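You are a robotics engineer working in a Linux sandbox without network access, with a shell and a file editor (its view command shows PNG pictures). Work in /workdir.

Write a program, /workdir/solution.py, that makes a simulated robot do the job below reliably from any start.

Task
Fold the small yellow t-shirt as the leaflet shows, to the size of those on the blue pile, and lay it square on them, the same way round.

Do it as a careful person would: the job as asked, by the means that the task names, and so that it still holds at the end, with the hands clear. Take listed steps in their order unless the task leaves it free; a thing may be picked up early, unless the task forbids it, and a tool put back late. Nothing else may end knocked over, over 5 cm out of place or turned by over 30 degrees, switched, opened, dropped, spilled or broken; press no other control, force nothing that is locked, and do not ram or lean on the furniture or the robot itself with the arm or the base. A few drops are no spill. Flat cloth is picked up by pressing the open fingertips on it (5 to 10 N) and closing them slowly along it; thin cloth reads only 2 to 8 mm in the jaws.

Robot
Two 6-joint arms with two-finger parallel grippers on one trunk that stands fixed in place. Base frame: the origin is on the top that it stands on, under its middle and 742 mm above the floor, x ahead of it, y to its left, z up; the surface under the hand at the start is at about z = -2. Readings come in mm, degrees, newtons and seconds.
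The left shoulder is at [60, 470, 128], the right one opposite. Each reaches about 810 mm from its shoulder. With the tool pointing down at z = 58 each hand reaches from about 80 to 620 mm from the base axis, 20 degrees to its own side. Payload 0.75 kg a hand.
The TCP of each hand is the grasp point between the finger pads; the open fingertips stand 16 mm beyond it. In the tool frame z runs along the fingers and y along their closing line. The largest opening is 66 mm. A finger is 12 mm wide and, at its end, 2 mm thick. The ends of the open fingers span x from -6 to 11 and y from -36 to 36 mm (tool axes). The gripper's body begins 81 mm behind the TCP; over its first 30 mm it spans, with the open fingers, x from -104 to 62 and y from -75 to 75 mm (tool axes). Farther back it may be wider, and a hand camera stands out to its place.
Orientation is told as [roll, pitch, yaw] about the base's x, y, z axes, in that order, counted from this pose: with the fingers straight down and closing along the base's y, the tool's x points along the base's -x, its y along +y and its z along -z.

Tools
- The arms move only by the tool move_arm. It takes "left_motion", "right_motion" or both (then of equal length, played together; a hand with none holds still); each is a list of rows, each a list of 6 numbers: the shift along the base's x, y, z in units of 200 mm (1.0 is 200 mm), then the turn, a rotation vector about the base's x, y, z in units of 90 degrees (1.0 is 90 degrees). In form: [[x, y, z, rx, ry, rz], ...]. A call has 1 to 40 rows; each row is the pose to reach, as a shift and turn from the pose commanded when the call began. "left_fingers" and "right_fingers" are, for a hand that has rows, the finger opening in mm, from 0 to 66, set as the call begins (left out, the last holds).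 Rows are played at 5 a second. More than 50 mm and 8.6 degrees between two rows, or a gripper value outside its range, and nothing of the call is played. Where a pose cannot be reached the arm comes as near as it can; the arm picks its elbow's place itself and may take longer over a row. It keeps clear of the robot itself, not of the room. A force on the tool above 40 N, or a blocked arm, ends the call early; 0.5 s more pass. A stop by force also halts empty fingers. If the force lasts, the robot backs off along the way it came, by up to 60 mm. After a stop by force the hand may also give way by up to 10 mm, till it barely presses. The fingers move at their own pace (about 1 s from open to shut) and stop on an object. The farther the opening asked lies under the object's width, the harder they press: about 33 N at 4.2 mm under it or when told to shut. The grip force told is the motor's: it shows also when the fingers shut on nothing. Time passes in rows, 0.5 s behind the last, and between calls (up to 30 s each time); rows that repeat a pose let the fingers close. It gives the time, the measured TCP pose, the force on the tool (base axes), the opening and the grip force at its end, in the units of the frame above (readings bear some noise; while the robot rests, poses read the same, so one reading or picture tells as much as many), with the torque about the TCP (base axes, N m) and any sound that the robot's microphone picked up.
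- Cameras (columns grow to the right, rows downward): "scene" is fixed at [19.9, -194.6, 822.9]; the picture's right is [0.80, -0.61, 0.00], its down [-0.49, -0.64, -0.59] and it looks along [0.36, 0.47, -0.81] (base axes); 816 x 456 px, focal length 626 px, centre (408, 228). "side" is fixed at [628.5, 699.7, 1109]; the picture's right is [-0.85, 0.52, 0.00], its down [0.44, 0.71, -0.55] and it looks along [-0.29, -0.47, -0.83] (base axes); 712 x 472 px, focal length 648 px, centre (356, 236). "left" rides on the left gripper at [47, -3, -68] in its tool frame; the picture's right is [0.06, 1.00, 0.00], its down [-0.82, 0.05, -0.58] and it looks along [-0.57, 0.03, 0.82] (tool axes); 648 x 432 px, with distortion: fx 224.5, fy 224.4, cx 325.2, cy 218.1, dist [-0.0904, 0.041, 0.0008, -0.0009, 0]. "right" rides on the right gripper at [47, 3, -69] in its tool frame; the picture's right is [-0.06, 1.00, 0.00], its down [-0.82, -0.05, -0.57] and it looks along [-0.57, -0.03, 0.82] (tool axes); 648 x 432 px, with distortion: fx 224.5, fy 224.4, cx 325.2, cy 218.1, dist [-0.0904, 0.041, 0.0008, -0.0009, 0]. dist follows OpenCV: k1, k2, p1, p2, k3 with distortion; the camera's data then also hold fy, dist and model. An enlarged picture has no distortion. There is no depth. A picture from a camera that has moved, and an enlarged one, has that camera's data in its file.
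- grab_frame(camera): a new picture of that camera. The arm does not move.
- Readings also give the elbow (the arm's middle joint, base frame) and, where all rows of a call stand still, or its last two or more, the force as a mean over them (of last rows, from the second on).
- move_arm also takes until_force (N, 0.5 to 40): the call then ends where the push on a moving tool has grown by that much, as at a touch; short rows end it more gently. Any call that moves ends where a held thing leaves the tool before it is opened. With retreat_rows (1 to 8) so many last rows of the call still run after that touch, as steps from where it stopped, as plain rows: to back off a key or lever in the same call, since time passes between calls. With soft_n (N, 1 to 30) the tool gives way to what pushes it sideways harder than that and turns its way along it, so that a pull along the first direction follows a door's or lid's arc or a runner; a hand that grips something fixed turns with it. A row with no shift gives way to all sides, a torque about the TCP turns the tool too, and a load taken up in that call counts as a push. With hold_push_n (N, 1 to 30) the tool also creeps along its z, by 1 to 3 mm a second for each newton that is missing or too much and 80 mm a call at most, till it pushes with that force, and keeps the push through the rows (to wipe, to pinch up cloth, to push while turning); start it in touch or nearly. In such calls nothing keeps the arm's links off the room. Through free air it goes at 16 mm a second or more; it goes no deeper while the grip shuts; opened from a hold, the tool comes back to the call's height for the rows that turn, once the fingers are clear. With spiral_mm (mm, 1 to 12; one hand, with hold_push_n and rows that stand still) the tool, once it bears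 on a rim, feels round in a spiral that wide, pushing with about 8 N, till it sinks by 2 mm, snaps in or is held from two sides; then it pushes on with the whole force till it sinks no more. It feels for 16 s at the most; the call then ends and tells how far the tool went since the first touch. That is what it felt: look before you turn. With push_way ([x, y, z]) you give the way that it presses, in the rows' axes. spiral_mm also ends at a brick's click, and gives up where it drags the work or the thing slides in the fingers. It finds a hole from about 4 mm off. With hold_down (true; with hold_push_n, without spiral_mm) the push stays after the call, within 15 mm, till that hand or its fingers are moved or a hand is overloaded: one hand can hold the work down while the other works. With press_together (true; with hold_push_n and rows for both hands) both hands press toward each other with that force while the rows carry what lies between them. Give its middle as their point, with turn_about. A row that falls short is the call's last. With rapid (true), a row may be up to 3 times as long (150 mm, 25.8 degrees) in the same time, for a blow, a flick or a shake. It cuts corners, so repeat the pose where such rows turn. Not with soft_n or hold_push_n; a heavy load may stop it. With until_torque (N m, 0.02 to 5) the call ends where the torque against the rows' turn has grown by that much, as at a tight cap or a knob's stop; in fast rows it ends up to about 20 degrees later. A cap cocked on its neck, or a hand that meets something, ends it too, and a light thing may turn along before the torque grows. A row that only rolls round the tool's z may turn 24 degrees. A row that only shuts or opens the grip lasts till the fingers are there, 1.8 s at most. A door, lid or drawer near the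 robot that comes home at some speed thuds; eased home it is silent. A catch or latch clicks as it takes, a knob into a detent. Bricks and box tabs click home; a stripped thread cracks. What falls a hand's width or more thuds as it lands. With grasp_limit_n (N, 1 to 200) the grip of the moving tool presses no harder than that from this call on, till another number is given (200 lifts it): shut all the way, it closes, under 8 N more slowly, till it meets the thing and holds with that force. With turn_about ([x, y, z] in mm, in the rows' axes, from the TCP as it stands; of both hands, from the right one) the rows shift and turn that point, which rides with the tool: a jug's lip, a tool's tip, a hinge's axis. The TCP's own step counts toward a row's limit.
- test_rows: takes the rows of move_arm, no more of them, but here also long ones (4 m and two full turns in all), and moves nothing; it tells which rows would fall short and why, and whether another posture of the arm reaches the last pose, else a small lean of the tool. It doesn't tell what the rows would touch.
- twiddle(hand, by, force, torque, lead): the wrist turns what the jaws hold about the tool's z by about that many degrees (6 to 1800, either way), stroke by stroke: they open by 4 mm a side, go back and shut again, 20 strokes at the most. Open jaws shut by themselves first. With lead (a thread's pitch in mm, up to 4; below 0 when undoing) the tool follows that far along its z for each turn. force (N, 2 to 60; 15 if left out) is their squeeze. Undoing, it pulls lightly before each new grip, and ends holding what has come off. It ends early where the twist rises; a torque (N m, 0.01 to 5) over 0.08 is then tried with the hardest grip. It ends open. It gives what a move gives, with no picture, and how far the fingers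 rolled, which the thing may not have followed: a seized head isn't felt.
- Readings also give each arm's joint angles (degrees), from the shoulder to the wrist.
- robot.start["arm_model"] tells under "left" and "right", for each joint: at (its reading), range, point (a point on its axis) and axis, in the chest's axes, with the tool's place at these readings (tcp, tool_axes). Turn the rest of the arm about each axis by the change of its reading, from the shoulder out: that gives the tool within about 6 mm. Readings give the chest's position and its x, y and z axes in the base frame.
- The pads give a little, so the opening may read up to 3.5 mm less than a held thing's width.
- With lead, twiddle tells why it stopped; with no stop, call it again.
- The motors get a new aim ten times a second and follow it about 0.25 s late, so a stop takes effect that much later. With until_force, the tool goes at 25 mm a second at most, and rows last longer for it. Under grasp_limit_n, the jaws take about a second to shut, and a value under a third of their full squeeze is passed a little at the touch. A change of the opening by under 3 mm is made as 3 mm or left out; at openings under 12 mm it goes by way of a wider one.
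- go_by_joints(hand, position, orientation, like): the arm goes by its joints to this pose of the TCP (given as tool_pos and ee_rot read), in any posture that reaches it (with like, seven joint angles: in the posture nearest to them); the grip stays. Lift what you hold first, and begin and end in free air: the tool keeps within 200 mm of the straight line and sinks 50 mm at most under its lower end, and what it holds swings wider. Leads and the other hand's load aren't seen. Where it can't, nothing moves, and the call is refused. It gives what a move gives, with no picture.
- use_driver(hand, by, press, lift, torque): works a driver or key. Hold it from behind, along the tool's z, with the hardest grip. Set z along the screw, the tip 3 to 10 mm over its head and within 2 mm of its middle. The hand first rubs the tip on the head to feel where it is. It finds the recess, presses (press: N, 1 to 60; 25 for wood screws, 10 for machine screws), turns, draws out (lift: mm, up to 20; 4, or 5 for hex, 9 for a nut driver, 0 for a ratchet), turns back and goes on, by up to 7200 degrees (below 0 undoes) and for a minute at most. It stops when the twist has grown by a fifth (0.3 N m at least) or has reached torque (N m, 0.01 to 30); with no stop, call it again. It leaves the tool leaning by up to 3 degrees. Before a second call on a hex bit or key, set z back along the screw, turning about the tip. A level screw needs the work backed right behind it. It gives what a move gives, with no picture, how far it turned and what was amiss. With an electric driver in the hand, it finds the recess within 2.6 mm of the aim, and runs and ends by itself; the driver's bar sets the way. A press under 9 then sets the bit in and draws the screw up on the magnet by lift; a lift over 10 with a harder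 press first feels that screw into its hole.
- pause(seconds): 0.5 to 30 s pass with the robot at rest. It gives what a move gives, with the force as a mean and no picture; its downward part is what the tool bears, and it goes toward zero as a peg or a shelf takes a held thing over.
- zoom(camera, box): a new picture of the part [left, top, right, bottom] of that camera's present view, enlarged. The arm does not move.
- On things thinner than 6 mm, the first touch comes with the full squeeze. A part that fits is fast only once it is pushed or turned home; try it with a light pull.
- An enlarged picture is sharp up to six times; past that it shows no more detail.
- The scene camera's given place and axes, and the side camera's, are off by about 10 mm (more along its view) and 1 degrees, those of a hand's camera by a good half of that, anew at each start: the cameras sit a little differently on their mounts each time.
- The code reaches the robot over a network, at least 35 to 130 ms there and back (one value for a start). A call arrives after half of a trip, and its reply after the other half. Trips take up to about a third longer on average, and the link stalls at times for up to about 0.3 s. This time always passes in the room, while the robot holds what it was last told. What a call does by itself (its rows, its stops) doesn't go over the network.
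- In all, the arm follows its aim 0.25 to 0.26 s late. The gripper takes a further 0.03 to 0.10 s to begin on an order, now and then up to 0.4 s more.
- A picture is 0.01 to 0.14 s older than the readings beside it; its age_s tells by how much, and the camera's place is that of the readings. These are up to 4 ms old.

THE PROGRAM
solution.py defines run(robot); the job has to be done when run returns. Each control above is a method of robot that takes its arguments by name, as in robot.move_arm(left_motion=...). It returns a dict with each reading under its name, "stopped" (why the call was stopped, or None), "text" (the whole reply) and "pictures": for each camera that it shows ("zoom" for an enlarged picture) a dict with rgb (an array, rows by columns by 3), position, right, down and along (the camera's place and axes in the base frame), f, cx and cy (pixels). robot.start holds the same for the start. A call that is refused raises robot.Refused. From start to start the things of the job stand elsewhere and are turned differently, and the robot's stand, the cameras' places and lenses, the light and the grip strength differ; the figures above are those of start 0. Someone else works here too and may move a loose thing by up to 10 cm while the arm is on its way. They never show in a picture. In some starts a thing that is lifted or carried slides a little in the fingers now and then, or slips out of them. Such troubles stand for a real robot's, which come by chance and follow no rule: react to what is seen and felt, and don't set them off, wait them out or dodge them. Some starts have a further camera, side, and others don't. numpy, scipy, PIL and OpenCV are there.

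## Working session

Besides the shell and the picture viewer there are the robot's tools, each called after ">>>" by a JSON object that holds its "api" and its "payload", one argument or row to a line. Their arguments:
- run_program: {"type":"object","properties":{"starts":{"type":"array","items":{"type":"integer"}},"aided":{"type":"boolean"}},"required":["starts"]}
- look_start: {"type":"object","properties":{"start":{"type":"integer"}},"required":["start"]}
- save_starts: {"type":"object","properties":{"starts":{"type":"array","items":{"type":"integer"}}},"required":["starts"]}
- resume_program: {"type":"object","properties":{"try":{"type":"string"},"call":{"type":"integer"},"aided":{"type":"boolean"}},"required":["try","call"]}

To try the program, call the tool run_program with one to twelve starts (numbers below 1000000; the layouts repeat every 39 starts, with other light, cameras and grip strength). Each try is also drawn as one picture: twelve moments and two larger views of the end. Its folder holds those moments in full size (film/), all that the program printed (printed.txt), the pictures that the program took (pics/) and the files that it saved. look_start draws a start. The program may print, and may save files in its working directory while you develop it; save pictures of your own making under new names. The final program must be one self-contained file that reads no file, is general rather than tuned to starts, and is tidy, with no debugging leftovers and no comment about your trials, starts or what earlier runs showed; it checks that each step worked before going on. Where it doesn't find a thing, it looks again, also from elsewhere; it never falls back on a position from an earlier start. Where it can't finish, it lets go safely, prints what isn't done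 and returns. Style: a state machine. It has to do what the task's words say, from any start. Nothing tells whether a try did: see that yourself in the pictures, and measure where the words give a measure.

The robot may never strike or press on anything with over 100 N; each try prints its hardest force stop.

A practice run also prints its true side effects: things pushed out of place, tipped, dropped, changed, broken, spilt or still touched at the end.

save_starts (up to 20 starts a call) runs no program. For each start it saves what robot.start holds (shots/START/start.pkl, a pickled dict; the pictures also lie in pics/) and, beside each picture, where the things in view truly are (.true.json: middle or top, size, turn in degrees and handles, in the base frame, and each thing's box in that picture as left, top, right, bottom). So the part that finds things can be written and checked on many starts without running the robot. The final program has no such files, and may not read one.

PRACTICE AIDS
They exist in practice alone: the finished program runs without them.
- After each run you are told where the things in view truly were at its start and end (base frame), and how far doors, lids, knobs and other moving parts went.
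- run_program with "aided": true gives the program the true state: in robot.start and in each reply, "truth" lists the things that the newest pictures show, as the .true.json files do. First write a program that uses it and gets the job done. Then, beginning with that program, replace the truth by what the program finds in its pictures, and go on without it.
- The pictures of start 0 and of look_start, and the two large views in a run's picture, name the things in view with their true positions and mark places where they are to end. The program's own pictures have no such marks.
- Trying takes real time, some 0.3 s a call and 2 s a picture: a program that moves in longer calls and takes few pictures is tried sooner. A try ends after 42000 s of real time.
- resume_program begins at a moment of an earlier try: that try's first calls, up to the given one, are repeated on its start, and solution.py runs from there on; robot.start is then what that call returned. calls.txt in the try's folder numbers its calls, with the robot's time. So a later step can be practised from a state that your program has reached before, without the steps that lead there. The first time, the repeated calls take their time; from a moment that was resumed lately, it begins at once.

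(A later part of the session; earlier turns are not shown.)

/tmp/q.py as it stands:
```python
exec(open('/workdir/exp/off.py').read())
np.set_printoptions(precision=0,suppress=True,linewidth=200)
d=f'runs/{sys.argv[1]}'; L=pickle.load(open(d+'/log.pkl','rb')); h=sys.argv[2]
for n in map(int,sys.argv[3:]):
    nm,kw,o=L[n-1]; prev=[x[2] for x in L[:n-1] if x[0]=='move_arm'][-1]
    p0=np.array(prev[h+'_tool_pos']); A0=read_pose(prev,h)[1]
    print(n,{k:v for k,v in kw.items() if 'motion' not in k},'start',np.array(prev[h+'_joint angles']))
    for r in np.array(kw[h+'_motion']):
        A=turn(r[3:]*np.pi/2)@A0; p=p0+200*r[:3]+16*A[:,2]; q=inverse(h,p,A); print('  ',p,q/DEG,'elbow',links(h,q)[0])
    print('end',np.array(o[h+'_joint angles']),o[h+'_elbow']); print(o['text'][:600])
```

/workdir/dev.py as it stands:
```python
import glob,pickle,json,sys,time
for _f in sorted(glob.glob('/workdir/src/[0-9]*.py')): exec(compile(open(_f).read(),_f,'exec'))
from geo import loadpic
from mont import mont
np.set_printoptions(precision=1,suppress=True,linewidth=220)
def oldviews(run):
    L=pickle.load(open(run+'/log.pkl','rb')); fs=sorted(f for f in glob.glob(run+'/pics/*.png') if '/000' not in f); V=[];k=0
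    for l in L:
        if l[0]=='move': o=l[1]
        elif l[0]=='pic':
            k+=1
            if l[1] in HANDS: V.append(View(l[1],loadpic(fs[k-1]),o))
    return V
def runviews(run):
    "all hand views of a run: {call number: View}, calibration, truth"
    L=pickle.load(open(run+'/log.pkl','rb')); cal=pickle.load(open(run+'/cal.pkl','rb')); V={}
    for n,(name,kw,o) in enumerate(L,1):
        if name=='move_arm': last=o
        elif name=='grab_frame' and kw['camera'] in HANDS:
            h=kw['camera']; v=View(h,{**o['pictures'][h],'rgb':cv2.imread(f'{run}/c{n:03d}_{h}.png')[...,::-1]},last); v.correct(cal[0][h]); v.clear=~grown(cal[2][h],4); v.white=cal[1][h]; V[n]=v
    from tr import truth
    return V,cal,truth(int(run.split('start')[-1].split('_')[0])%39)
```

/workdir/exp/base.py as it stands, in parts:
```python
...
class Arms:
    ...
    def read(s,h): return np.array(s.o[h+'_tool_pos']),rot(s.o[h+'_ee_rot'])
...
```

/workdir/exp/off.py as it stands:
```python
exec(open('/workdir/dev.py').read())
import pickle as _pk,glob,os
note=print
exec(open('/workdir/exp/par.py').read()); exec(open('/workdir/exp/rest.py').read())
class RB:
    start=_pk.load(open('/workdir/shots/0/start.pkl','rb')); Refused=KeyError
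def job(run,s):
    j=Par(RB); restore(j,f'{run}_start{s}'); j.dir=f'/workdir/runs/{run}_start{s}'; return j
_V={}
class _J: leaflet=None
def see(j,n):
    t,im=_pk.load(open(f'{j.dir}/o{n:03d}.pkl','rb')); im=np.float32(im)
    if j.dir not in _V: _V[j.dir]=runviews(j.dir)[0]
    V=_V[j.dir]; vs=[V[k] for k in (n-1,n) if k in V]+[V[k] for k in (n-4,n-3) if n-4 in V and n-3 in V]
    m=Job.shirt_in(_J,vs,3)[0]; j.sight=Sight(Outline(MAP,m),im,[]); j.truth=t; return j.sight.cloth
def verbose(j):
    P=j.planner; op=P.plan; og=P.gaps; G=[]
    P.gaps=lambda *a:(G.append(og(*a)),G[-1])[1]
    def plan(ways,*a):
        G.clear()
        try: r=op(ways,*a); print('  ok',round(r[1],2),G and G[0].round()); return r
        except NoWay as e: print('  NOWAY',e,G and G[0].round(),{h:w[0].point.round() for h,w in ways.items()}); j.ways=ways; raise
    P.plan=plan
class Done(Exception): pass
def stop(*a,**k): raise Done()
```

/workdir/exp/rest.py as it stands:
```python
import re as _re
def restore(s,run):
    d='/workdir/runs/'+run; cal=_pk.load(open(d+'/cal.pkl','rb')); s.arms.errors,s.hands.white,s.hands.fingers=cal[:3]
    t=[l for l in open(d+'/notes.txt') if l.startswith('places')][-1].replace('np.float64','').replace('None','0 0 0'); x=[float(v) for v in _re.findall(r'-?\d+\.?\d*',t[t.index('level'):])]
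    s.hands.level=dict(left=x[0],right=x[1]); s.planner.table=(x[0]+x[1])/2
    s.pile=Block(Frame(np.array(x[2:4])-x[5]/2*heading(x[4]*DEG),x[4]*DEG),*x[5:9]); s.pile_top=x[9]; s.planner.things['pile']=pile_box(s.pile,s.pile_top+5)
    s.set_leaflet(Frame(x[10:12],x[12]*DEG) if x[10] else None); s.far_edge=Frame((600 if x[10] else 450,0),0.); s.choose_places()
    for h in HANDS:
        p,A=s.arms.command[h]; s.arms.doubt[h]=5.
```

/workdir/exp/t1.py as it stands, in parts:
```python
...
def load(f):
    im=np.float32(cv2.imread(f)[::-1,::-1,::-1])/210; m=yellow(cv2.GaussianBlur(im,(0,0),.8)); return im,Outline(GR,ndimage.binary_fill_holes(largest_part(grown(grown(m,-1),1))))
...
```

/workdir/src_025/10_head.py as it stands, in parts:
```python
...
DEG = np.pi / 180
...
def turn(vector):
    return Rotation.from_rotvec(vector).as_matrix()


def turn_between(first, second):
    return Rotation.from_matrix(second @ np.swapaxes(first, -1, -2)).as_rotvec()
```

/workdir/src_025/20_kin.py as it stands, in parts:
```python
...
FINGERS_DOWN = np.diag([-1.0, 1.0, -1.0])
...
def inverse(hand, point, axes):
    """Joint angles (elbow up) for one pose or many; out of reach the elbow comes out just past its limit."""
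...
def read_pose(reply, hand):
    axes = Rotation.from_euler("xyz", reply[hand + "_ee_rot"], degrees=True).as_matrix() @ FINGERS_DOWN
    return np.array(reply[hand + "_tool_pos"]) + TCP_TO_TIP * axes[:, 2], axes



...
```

View /workdir/runs/025_start1520/film.png

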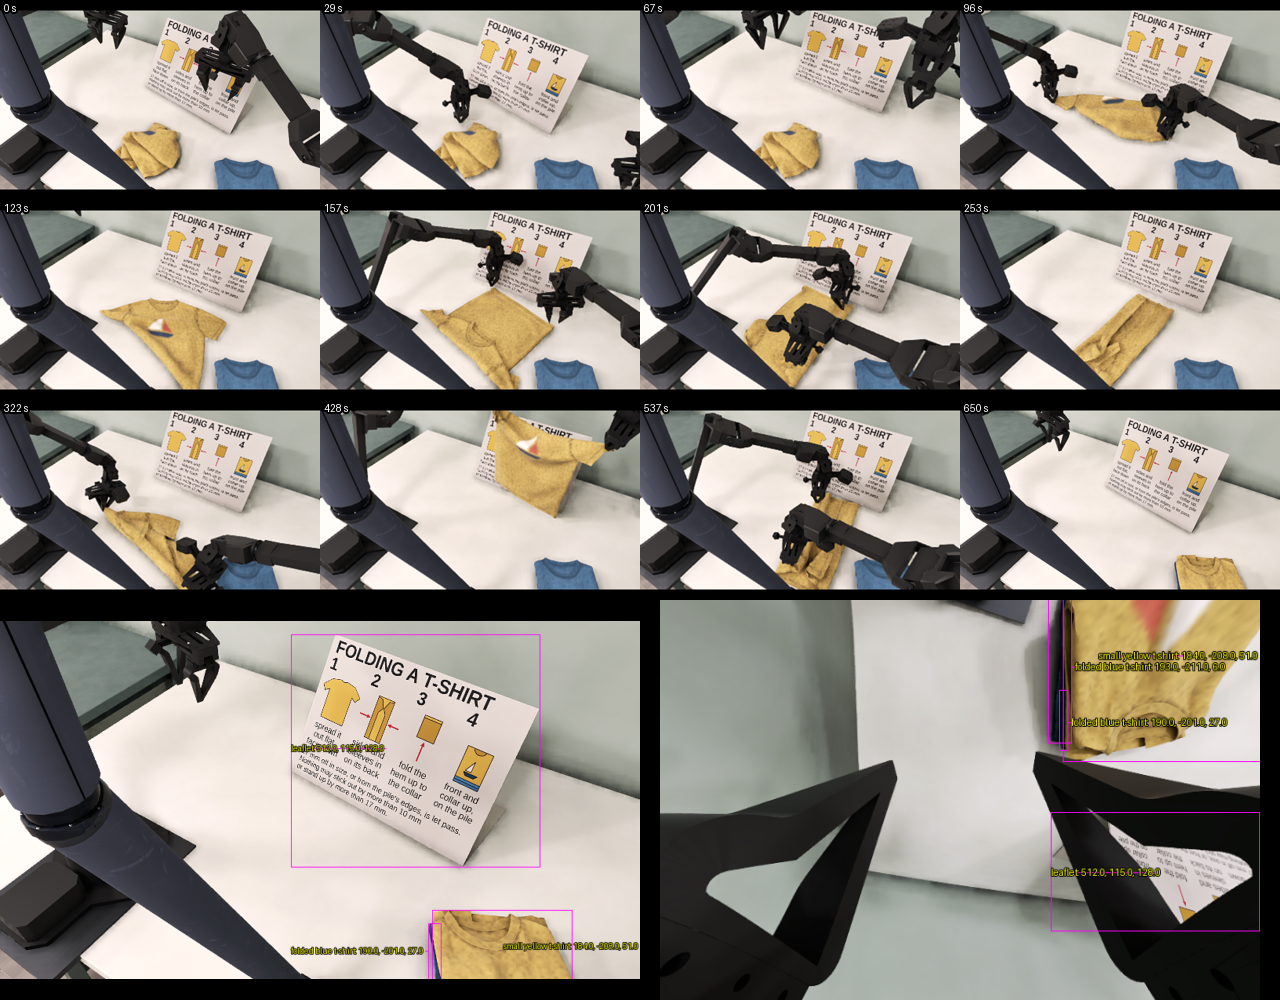

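```bash
cd /workdir && cat > /tmp/q2.py <<'E'
exec(open('/workdir/exp/off.py').read())
np.set_printoptions(precision=1,suppress=True,linewidth=200)
d=f'runs/{sys.argv[1]}'; L=pickle.load(open(d+'/log.pkl','rb')); h=sys.argv[2]; e=pickle.load(open(d+'/cal.pkl','rb'))[0]
print(e[h][:6]/DEG, [(round(j['range'][0]),round(j['range'][1])) for j in RB.start['arm_model'][h]['joints']] if 'joints' in RB.start['arm_model'][h] else RB.start['arm_model'][h].keys())
A=FINGERS_DOWN
for n,(nm,kw,o) in enumerate(L[:int(sys.argv[4])],1):
    if nm!='move_arm' or h+'_motion' not in kw: continue
    r=np.array(kw[h+'_motion'][-1]); A=turn(r[3:]*np.pi/2)@A; p,M=read_pose(o,h); J=np.array(o[h+'_joint angles'])
    if n>=int(sys.argv[3]): print(n,'meas-cmd',turn_between(A,M)/DEG,'q meas',inverse(h,p,M)[3:]/DEG,'J',J[4:],'q cmd',inverse(h,p,A)[3:]/DEG,[k for k in kw if 'motion' not in k and 'fing' not in k],o['stopped'] and 'STOP','reach' in o['text'])
    if o['stopped'] or 'out of reach' in o['text']: A=M
E
python3 /tmp/q2.py 025_start1512 left 40 94;  python3 /tmp/q2.py 025_start1512 left 130 152
```

```text
[-0.4 -0.4  0.1 -0.6 -1.9 -2.3] dict_keys(['at', 'range', 'point', 'axis', 'slides', 'tcp', 'tool_axes'])
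40 meas-cmd [-0.7  0.7 -0.6] q meas [ -0.9 101.3   7.5] J [  0.9 101.3  -7.5] q cmd [ -0.1 100.8   6.3] ['rapid'] None False
41 meas-cmd [0.3 0.9 0.3] q meas [ 17.7 109.1  -4.5] J [-17.7 109.1   4.5] q cmd [ 18.4 108.4  -4.8] ['rapid'] None False
44 meas-cmd [ 1.7  0.1 -0.7] q meas [  0.7  68.1 -27.1] J [-0.6 68.1 27. ] q cmd [  0.2  66.5 -27.5] ['rapid'] None False
47 meas-cmd [0.  0.3 0.1] q meas [ -0.4 121.3   2.1] J [  0.4 121.2  -2.2] q cmd [ -0.1 121.1   2.1] ['rapid'] None False
50 meas-cmd [1.8 1.7 0.4] q meas [ -0.7 118.8  37.6] J [  0.7 118.8 -37.7] q cmd [ -0.4 116.1  37.9] ['rapid'] None False
53 meas-cmd [-0.3  0.  -0.2] q meas [-0.3 57.8  2. ] J [ 0.3 57.7 -2. ] q cmd [-0.1 58.2  1.6] ['rapid'] None False
54 meas-cmd [-0.4 -0.  -0.1] q meas [-0.3 50.3  1.8] J [ 0.3 50.3 -1.8] q cmd [-0.2 50.8  1.5] [] None False
55 meas-cmd [-0.4 -0.  -0.1] q meas [-0.4 49.7  1.7] J [ 0.3 49.8 -1.8] q cmd [-0.2 50.2  1.4] [] None False
56 meas-cmd [-0.6 -0.1 -0.1] q meas [-0.4 49.3  1.7] J [ 0.4 49.4 -1.7] q cmd [-0.2 50.1  1.4] [] None False
57 meas-cmd [0.2 0.3 0.1] q meas [-0.5 50.2  1.3] J [ 0.5 50.2 -1.4] q cmd [-0.2 49.9  1.2] ['hold_push_n'] None False
58 meas-cmd [-0.5  0.1 -0.5] q meas [ 4.6 66.9 29.6] J [ -4.6  66.9 -29.7] q cmd [ 5.  67.  28.6] ['rapid'] None False
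59 meas-cmd [-0.5 -0.  -0.3] q meas [ 4.6 66.7 29.5] J [ -4.6  66.7 -29.6] q cmd [ 5.  66.9 28.7] [] None False
60 meas-cmd [-0.2  2.  -0.1] q meas [ 4.3 79.6 30.3] J [ -4.4  79.6 -30.3] q cmd [ 4.7 77.8 29.5] [] None False
61 meas-cmd [0.2 0.5 0.8] q meas [ -0.8 119.1  38. ] J [  0.7 119.  -38. ] q cmd [ -0.4 118.6  38.7] ['rapid'] None False
64 meas-cmd [-0.3  1.2 -0.2] q meas [ -0.6 119.6  88.8] J [  0.6 119.6 -88.9] q cmd [ -0.2 118.5  88.4] ['rapid'] None False
67 meas-cmd [-0.3  0.2  0.1] q meas [-0.4 57.3 89.6] J [  0.3  57.3 -89.5] q cmd [-0.  57.1 89.2] ['rapid'] None False
68 meas-cmd [-0.2  0.2  0. ] q meas [-0.3 49.  89.1] J [  0.3  49.  -89.1] q cmd [-0.1 48.8 88.8] [] None False
69 meas-cmd [-0.2  0.2  0. ] q meas [-0.4 48.5 89. ] J [  0.3  48.5 -89. ] q cmd [-0.1 48.3 88.7] [] None False
70 meas-cmd [-0.2  0.2  0. ] q meas [-0.4 48.  89. ] J [  0.3  48.  -89. ] q cmd [-0.1 47.8 88.7] [] None False
71 meas-cmd [-0.2  0.1  0.1] q meas [-0.4 47.9 88.9] J [  0.3  47.9 -88.9] q cmd [-0.1 47.8 88.7] [] None False
72 meas-cmd [-0.2 -0.7 -0.1] q meas [-0.3 47.1 89.1] J [  0.2  47.1 -89. ] q cmd [-0.1 47.9 88.8] ['hold_push_n'] None False
73 meas-cmd [ 0.5  1.4 -0.5] q meas [ 2.3 86.  84.4] J [ -2.4  85.9 -84.4] q cmd [ 2.8 83.2 83.7] ['rapid'] None False
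74 meas-cmd [ 7.5  1.3 -9.1] q meas [-0.1 83.6 76.8] J [  0.1  83.5 -76.8] q cmd [-0.5 75.8 65.8] ['until_force'] STOP False
75 meas-cmd [ 0.2 -0.1 -0.3] q meas [-0.3 83.5 77.5] J [  0.3  83.5 -77.5] q cmd [-0.4 83.6 77.2] [] None False
76 meas-cmd [ 0.4  0.2 -0.7] q meas [-0.9 79.5 68. ] J [  0.9  79.4 -68.1] q cmd [-0.7 78.9 67.2] ['until_force'] None False
77 meas-cmd [-1.  -1.8 -0. ] q meas [-2.2 64.6 85.8] J [  2.1  64.6 -85.8] q cmd [-2.1 66.3 85.6] ['rapid'] None False
78 meas-cmd [-0.6 -0.9 -0. ] q meas [-2.3 63.8 86. ] J [  2.3  63.6 -86.1] q cmd [-2.2 64.7 85.7] [] None False
79 meas-cmd [-0.7 -0.9  0.1] q meas [-2.3 62.9 86.3] J [  2.3  62.9 -86.3] q cmd [-2.1 63.8 85.9] [] None False
80 meas-cmd [-0.6 -0.7  0.1] q meas [-2.3 62.9 86.4] J [  2.3  62.9 -86.3] q cmd [-2.1 63.7 86. ] [] None False
81 meas-cmd [-0.3  0.5 -0.2] q meas [-2.1 77.  86.1] J [  2.1  77.  -86.1] q cmd [-1.9 76.8 85.3] [] None False
82 meas-cmd [ 0.  -1.2 -0.5] q meas [  1.6 118.2  38.2] J [ -1.6 118.3 -38.3] q cmd [  0.5 118.9  37.9] ['rapid'] None False
85 meas-cmd [-0.1 -0.2 -0.4] q meas [  0.2 117.1  89.1] J [ -0.3 117.1 -89.1] q cmd [  0.4 117.3  88.7] ['rapid'] None False
88 meas-cmd [ 0.4 -1.2 -0.3] q meas [ 1.6 73.3 34.1] J [ -1.7  73.2 -34.2] q cmd [ 0.6 74.3 34.6] ['rapid'] None False
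89 meas-cmd [ 0.2 -1.7 -0.2] q meas [ 1.8 67.2 33.8] J [ -1.9  67.3 -33.7] q cmd [ 0.5 69.1 34.6] [] None False
91 meas-cmd [ 0.3 -1.3 -0.2] q meas [ 1.7 67.6 33.7] J [ -1.7  67.5 -33.8] q cmd [ 0.5 68.9 34.5] ['hold_push_n'] None False
92 meas-cmd [ 1.  -1.7  1. ] q meas [  2.6 125.6   2.8] J [ -2.6 125.7  -2.9] q cmd [ -0.3 124.    3.9] ['rapid'] None False
93 meas-cmd [-21.5 -28.7 -53.5] q meas [  4.2 125.7   0.1] J [ -4.2 125.7  -0.2] q cmd [-30.2 134.2 -59.2] ['rapid'] None True
[-0.4 -0.4  0.1 -0.6 -1.9 -2.3] dict_keys(['at', 'range', 'point', 'axis', 'slides', 'tcp', 'tool_axes'])
130 meas-cmd [ 1.6  1.4 -4.4] q meas [-10.1  85.3  82.3] J [ 10.1  85.2 -82.3] q cmd [-8.2 80.  77.9] ['until_force'] STOP False
131 meas-cmd [-0.1  0.5  0.4] q meas [-10.6  84.9  82.4] J [ 10.4  84.9 -82.5] q cmd [-10.5  84.1  83.1] [] None False
132 meas-cmd [ 1.2  1.9 -3.1] q meas [-10.2  83.1  81.8] J [ 10.1  83.1 -81.8] q cmd [-8.8 77.7 79. ] ['until_force'] STOP False
133 meas-cmd [-0.2  0.1 -0.1] q meas [-10.8  83.7  82.3] J [ 10.7  83.6 -82.3] q cmd [-10.5  83.5  82.2] [] None False
134 meas-cmd [ 0.2  0.8 -1.4] q meas [-10.1  81.8  80.6] J [ 10.   81.8 -80.6] q cmd [-9.  79.8 79.2] ['until_force'] STOP False
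135 meas-cmd [ 0.2 -0.1  0.2] q meas [-10.   81.6  80.9] J [ 10.   81.6 -81. ] q cmd [-10.5  81.8  81.2] [] None False
136 meas-cmd [-0.4 -1.9 -0.2] q meas [-2.7 64.  82.9] J [  2.7  64.  -83. ] q cmd [-3.  65.6 83.3] ['rapid'] None False
137 meas-cmd [-0.1 -0.7 -0.1] q meas [-2.9 63.7 83.2] J [  2.8  63.6 -83.3] q cmd [-3.  64.2 83.5] [] None False
138 meas-cmd [-0.1 -0.7 -0.1] q meas [-2.9 62.9 83.2] J [  2.9  63.  -83.3] q cmd [-3.1 63.5 83.5] [] None False
139 meas-cmd [-0.1 -0.7 -0.1] q meas [-2.9 62.9 83.2] J [  2.9  62.9 -83.3] q cmd [-3.1 63.5 83.5] [] None False
140 meas-cmd [ 0.3  0.3 -0.1] q meas [-2.6 77.2 82.4] J [  2.6  77.2 -82.4] q cmd [-2.8 76.9 82.6] [] None False
141 meas-cmd [ 0.6 -0.9 -0. ] q meas [  1.7 118.3  38. ] J [ -1.7 118.2 -38. ] q cmd [  0.5 118.4  38.2] ['rapid'] None False
144 meas-cmd [ 0.1 -0.1 -0.2] q meas [  0.5 118.2  89.4] J [ -0.5 118.1 -89.4] q cmd [  0.3 118.3  89.2] ['rapid'] None False
147 meas-cmd [ 0.3 -1.  -0.1] q meas [ 1.4 74.1 47.1] J [ -1.4  74.1 -47.2] q cmd [ 0.6 75.2 47.6] ['rapid'] None False
148 meas-cmd [ 0.  -1.5 -0.1] q meas [ 1.4 68.2 47. ] J [ -1.5  68.2 -47. ] q cmd [ 0.6 70.2 47.7] [] None False
150 meas-cmd [ 0.2 -1.  -0.2] q meas [ 1.3 68.7 47. ] J [ -1.4  68.7 -47. ] q cmd [ 0.5 69.8 47.4] ['hold_push_n'] None False
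151 meas-cmd [ 4.4 -1.6  8.3] q meas [  1.5 125.8   4.2] J [ -1.5 125.7  -4.3] q cmd [ -4.6 120.8  13.3] ['rapid'] None True
```

```bash
cd /workdir && grep -h "robot's body\|other arm\|itself" runs/02[2345]_*/notes.txt | sed -E 's/row [0-9]+//g; s/short by.*//' | sort | uniq -c; grep -B1 "robot's body" runs/02[2345]_*/notes.txt | grep "#" | cut -c1-200 | awk -F'notes.txt' '{if($1!=p||++k<3)print; if($1!=p)k=0; p=$1}'; grep -n "force stop\|stopped.* N\|!! .*N" runs/025_start1489/notes.txt | cut -c1-300; sed -n '/^#160/,/^#170/p' runs/025_start1489/notes.txt | cut -c1-250; python3 /tmp/q.py 025_start1489 right 181
```

```text
      7    !! left hand out of reach, approached as far as the arm can:  (: the arm would meet the robot's body; 
     88    !! right hand out of reach, approached as far as the arm can:  (: the arm would meet the robot's body; 
runs/023_start1406/notes.txt-#228 308.1s/2211 rows 36 l:[ 18 353  70] F[ 0.2 -1.1  0.6] w3.5/34 
runs/023_start1406/notes.txt-#232 319.6s/2392 rows 33 l:[ 22 357  60] F[ 0.3 -2.6  1.8] w3.4/34 
runs/023_start1412/notes.txt-#57 71.9s/301 rows 4 l:[468 340  18] F[-4.   1.5  0.3] w35.9/0 r:[ 71 125  21] F[1.  2.1 0.2] w35.9/0 
runs/023_start1412/notes.txt-#67 83.8s/324 rows 4 l:[472 338  11] F[1.1 0.4 2.1] w35.9/0 r:[ 69 130   7] F[ 0.9 -6.3  0.4] w35.9/0 
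runs/023_start1412/notes.txt-#69 85.3s/336 rows 1 l:[471 338   3] F[0.7 0.  2.2] w35.9/0 r:[ 69 130   6] F[-0.1 -6.6  0.9] w35.9/0 
runs/023_start1413/notes.txt-#158 202.0s/1468 rows 7 l:[81 19 47] F[-0.3 -2.   1.1] w36.0/0 r:[ 356 -265   35] F[ 0.7 -0.1  0.5] w36.0/0 
runs/023_start1413/notes.txt-#159 202.7s/1471 rows 4 l:[76 16 29] F[ 0.6 -1.8  0.8] w36.0/0 r:[ 362 -264    8] F[ 0.6 -0.1  1.2] w36.0/0 
runs/023_start1413/notes.txt-#171 214.0s/1506 rows 7 l:[82 23 49] F[1.  0.1 1. ] w36.0/0 r:[ 353 -267   35] F[0.1 1.3 1.5] w36.0/0 
runs/023_start1420/notes.txt-#180 256.9s/1666 rows 12 l:[83 57 32] F[-0.8 -0.1  1.1] w32.0/0 r:[ 51 -62  39] F[-0.5  0.7  1.4] w32.0/0 
runs/023_start1420/notes.txt-#181 257.8s/1668 rows 4 l:[82 46  2] F[-0.2 -0.6  1. ] w32.0/0 r:[ 49 -59  17] F[-0.7  0.7  1.4] w32.0/0 
runs/023_start1420/notes.txt-#183 259.5s/1684 rows 1 l:[83 44 -4] F[-0.3 -1.9  0.9] w32.0/0 r:[ 49 -59  17] F[-0.1  0.8  1.3] w32.0/0 
runs/023_start1435/notes.txt-#231 328.4s/2388 rows 10 l:[223 502  51] F[-0.3  0.3  2.3] w36.0/0 r:[222 121  46] F[0.3 0.2 1.9] w36.0/0 
runs/024_start1451/notes.txt-#153 216.4s/1412 rows 4 l:[416 271   5] F[0.7 0.  2.4] w32.1/0 r:[ 99 247   3] F[ 0.  -4.8  1.1] w31.6/0 
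runs/024_start1451/notes.txt-#154 217.3s/1421 rows 1 l:[417 271   1] F[1.1 0.1 1.5] w32.1/0 r:[ 99 247   3] F[ 0.1 -4.8  0.9] w31.6/0 
runs/024_start1451/notes.txt-#155 218.1s/1431 rows 1 l:[416 272  -1] F[ 1.  -0.7  1.8] w32.1/0 r:[ 99 247   3] F[-0.4 -5.3  0.4] w31.6/0 
runs/024_start1459/notes.txt-#192 264.1s/2080 rows 3 l:[105 324  53] F[ 1.  -1.2 12.8] w65.2/0 r:[ 44 211  51] F[-1.3 -3.3  9.9] w65.0/0 
runs/024_start1459/notes.txt-#336 511.1s/4750 rows 3 l:[114 316  51] F[ 2.3 -0.9 12.9] w65.8/0 r:[ 42 209  51] F[-1.9 -8.  12.1] w65.5/0 
runs/025_start1489/notes.txt-#167 220.8s/2164 rows 4 l:[365 308  -2] F[ 0.7 -0.7  2. ] w31.9/0 r:[ 86 251   6] F[-0.2 -5.8  3.1] w31.6/0 
runs/025_start1489/notes.txt-#168 221.6s/2180 rows 1 l:[365 308  -5] F[-0.3  0.2  2.9] w31.9/0 r:[ 86 251   6] F[ 0.7 -6.2  3.3] w31.6/0 
runs/025_start1489/notes.txt-#169 222.3s/2200 rows 1 l:[366 307  -5] F[-0.6  0.   8. ] w31.9/0 r:[ 86 251   6] F[ 0.4 -6.6  2.5] w31.6/0 
487:   !! stops so far: 1, the hardest at 50 N
489:   !! stops so far: 1, the hardest at 50 N
491:   !! stops so far: 1, the hardest at 50 N
493:   !! stops so far: 1, the hardest at 50 N
495:   !! stops so far: 1, the hardest at 50 N
497:   !! stops so far: 1, the hardest at 50 N
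499:   !! stops so far: 1, the hardest at 50 N
501:   !! stops so far: 1, the hardest at 50 N
503:   !! stops so far: 1, the hardest at 50 N
505:   !! stops so far: 1, the hardest at 50 N
509:   !! stops so far: 1, the hardest at 50 N
515:   !! stops so far: 1, the hardest at 50 N
517:   !! stops so far: 1, the hardest at 50 N
519:   !! stops so far: 1, the hardest at 50 N
521:   !! stops so far: 1, the hardest at 50 N
523:   !! stops so far: 1, the hardest at 50 N
525:   !! stops so far: 1, the hardest at 50 N
527:   !! stops so far: 1, the hardest at 50 N
529:   !! stops so far: 1, the hardest at 50 N
531:   !! stops so far: 1, the hardest at 50 N
533:   !! stops so far: 1, the hardest at 50 N
535:   !! stops so far: 1, the hardest at 50 N
537:   !! stops so far: 1, the hardest at 50 N
539:   !! stops so far: 1, the hardest at 50 N
541:   !! stops so far: 1, the hardest at 50 N
543:   !! stops so far: 1, the hardest at 50 N
545:   !! stops so far: 1, the hardest at 50 N
547:   !! stops so far: 1, the hardest at 50 N
551:   !! stops so far: 1, the hardest at 50 N
555:   !! stops so far: 1, the hardest at 50 N
561:   !! stops so far: 1, the hardest at 50 N
565:   !! stops so far: 1, the hardest at 50 N
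569:   !! stops so far: 1, the hardest at 50 N
573:   !! stops so far: 1, the hardest at 50 N
575:   !! stops so far: 1, the hardest at 50 N
577:   !! stops so far: 1, the hardest at 50 N
579:   !! stops so far: 1, the hardest at 50 N
581:   !! stops so far: 1, the hardest at 50 N
583:   !! stops so far: 1, the hardest at 50 N
585:   !! stops so far: 1, the hardest at 50 N
587:   !! stops so far: 1, the hardest at 50 N
591:   !! stops so far: 1, the hardest at 50 N
595:   !! stops so far: 1, the hardest at 50 N
599:   !! stops so far: 1, the hardest at 50 N
#160 213.2s/2136 rows 3 l:[310 460 367] F[3.3 0.1 2.6] w66.1/0 r:[ 322 -382  372] F[3.5 0.2 2.7] w65.5/0 
#161 pic left
#162 pic right
#163 215.2s/2140 rows 5 l:[167 253 368] F[-1.3  1.8 -3.5] w66.1/0 r:[ 172 -165  370] F[-1.2 -3.7 -3.4] w65.5/0 
#164 pic left
#165 pic right
  truth own [[391, 320, 7], [460, 155, 9], [125, 53, 9], [95, 279, -6]] neck [66.0, 23.0, -6.0] open 0.74 top 27.0 {}
NOTE side [1] [94 86 84 88 88 85 87] [-152 -152 -158 -156 -234 -201 -143] [ -4 430] neck -18.0
#166 219.4s/2147 rows 8 l:[360 310  38] F[-0.1  0.7  1.6] w31.9/0 r:[ 87 244  38] F[0.3 1.6 2.1] w31.6/0 
#167 220.8s/2164 rows 4 l:[365 308  -2] F[ 0.7 -0.7  2. ] w31.9/0 r:[ 86 251   6] F[-0.2 -5.8  3.1] w31.6/0 
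   !! right hand out of reach, approached as far as the arm can: row 4 (row 4: the arm would meet the robot's body; short by 14.0 mm and 0.0 degrees)
#168 221.6s/2180 rows 1 l:[365 308  -5] F[-0.3  0.2  2.9] w31.9/0 r:[ 86 251   6] F[ 0.7 -6.2  3.3] w31.6/0 
   !! right hand out of reach, approached as far as the arm can: row 1 (row 1: the arm would meet the robot's body; short by 5.0 mm and 0.0 degrees)
#169 222.3s/2200 rows 1 l:[366 307  -5] F[-0.6  0.   8. ] w31.9/0 r:[ 86 251   6] F[ 0.4 -6.6  2.5] w31.6/0 
   !! right hand out of reach, approached as far as the arm can: row 1 (row 1: the arm would meet the robot's body; short by 5.0 mm and 0.0 degrees)
#170 223.1s/2217 rows 1 r:[ 86 251   6] F[ 1.2 -4.2  2.6] w31.6/0 
181 {} start [ 93.  58.   0.  47. -29.  35.  40.]
   [ 86. 251.   0.] [ 93.  70.  36. -30.  34.  41.] elbow [  46. -183.  232.]
end [ 93.  58.   0.  47. -29.  35.  40.] [47.0, -184.1, 234.9]
time: 231.9
left_tool_pos: [365.9, 308.1, 10.5]
left_ee_rot: [2.2, -1.5, -153.6]
left_ft_force: [-0.5, 0.6, 7.9]
left_wrist_torque: [-0.09, 0.05, -0.01]
left_gripper_width: 31.6
left_finger_force: 0.0
left_joint angles: [26.4, 11.7, 0.0, 120.0, 3.4, 47.5, -129.5]
left_elbow: [167.1, 417.1, 410.0]
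right_tool_pos: [82.4, 240.2, 17.5]
right_ee_rot: [-0.4, -45.8, 70.3]
right_ft_force: [0.1, -5.4, 1.9]
right_wrist_torque: [-0.09, 0.03, -0.02]
right_gripper_width: 31.6
right_finger_force: 0.0
right_joint angles: [92.7, 58.4, 0.0, 46.6, -28.9, 35.1, 40.3]
right_elbow: [47.0, -184.1, 234.9]
right hand
```

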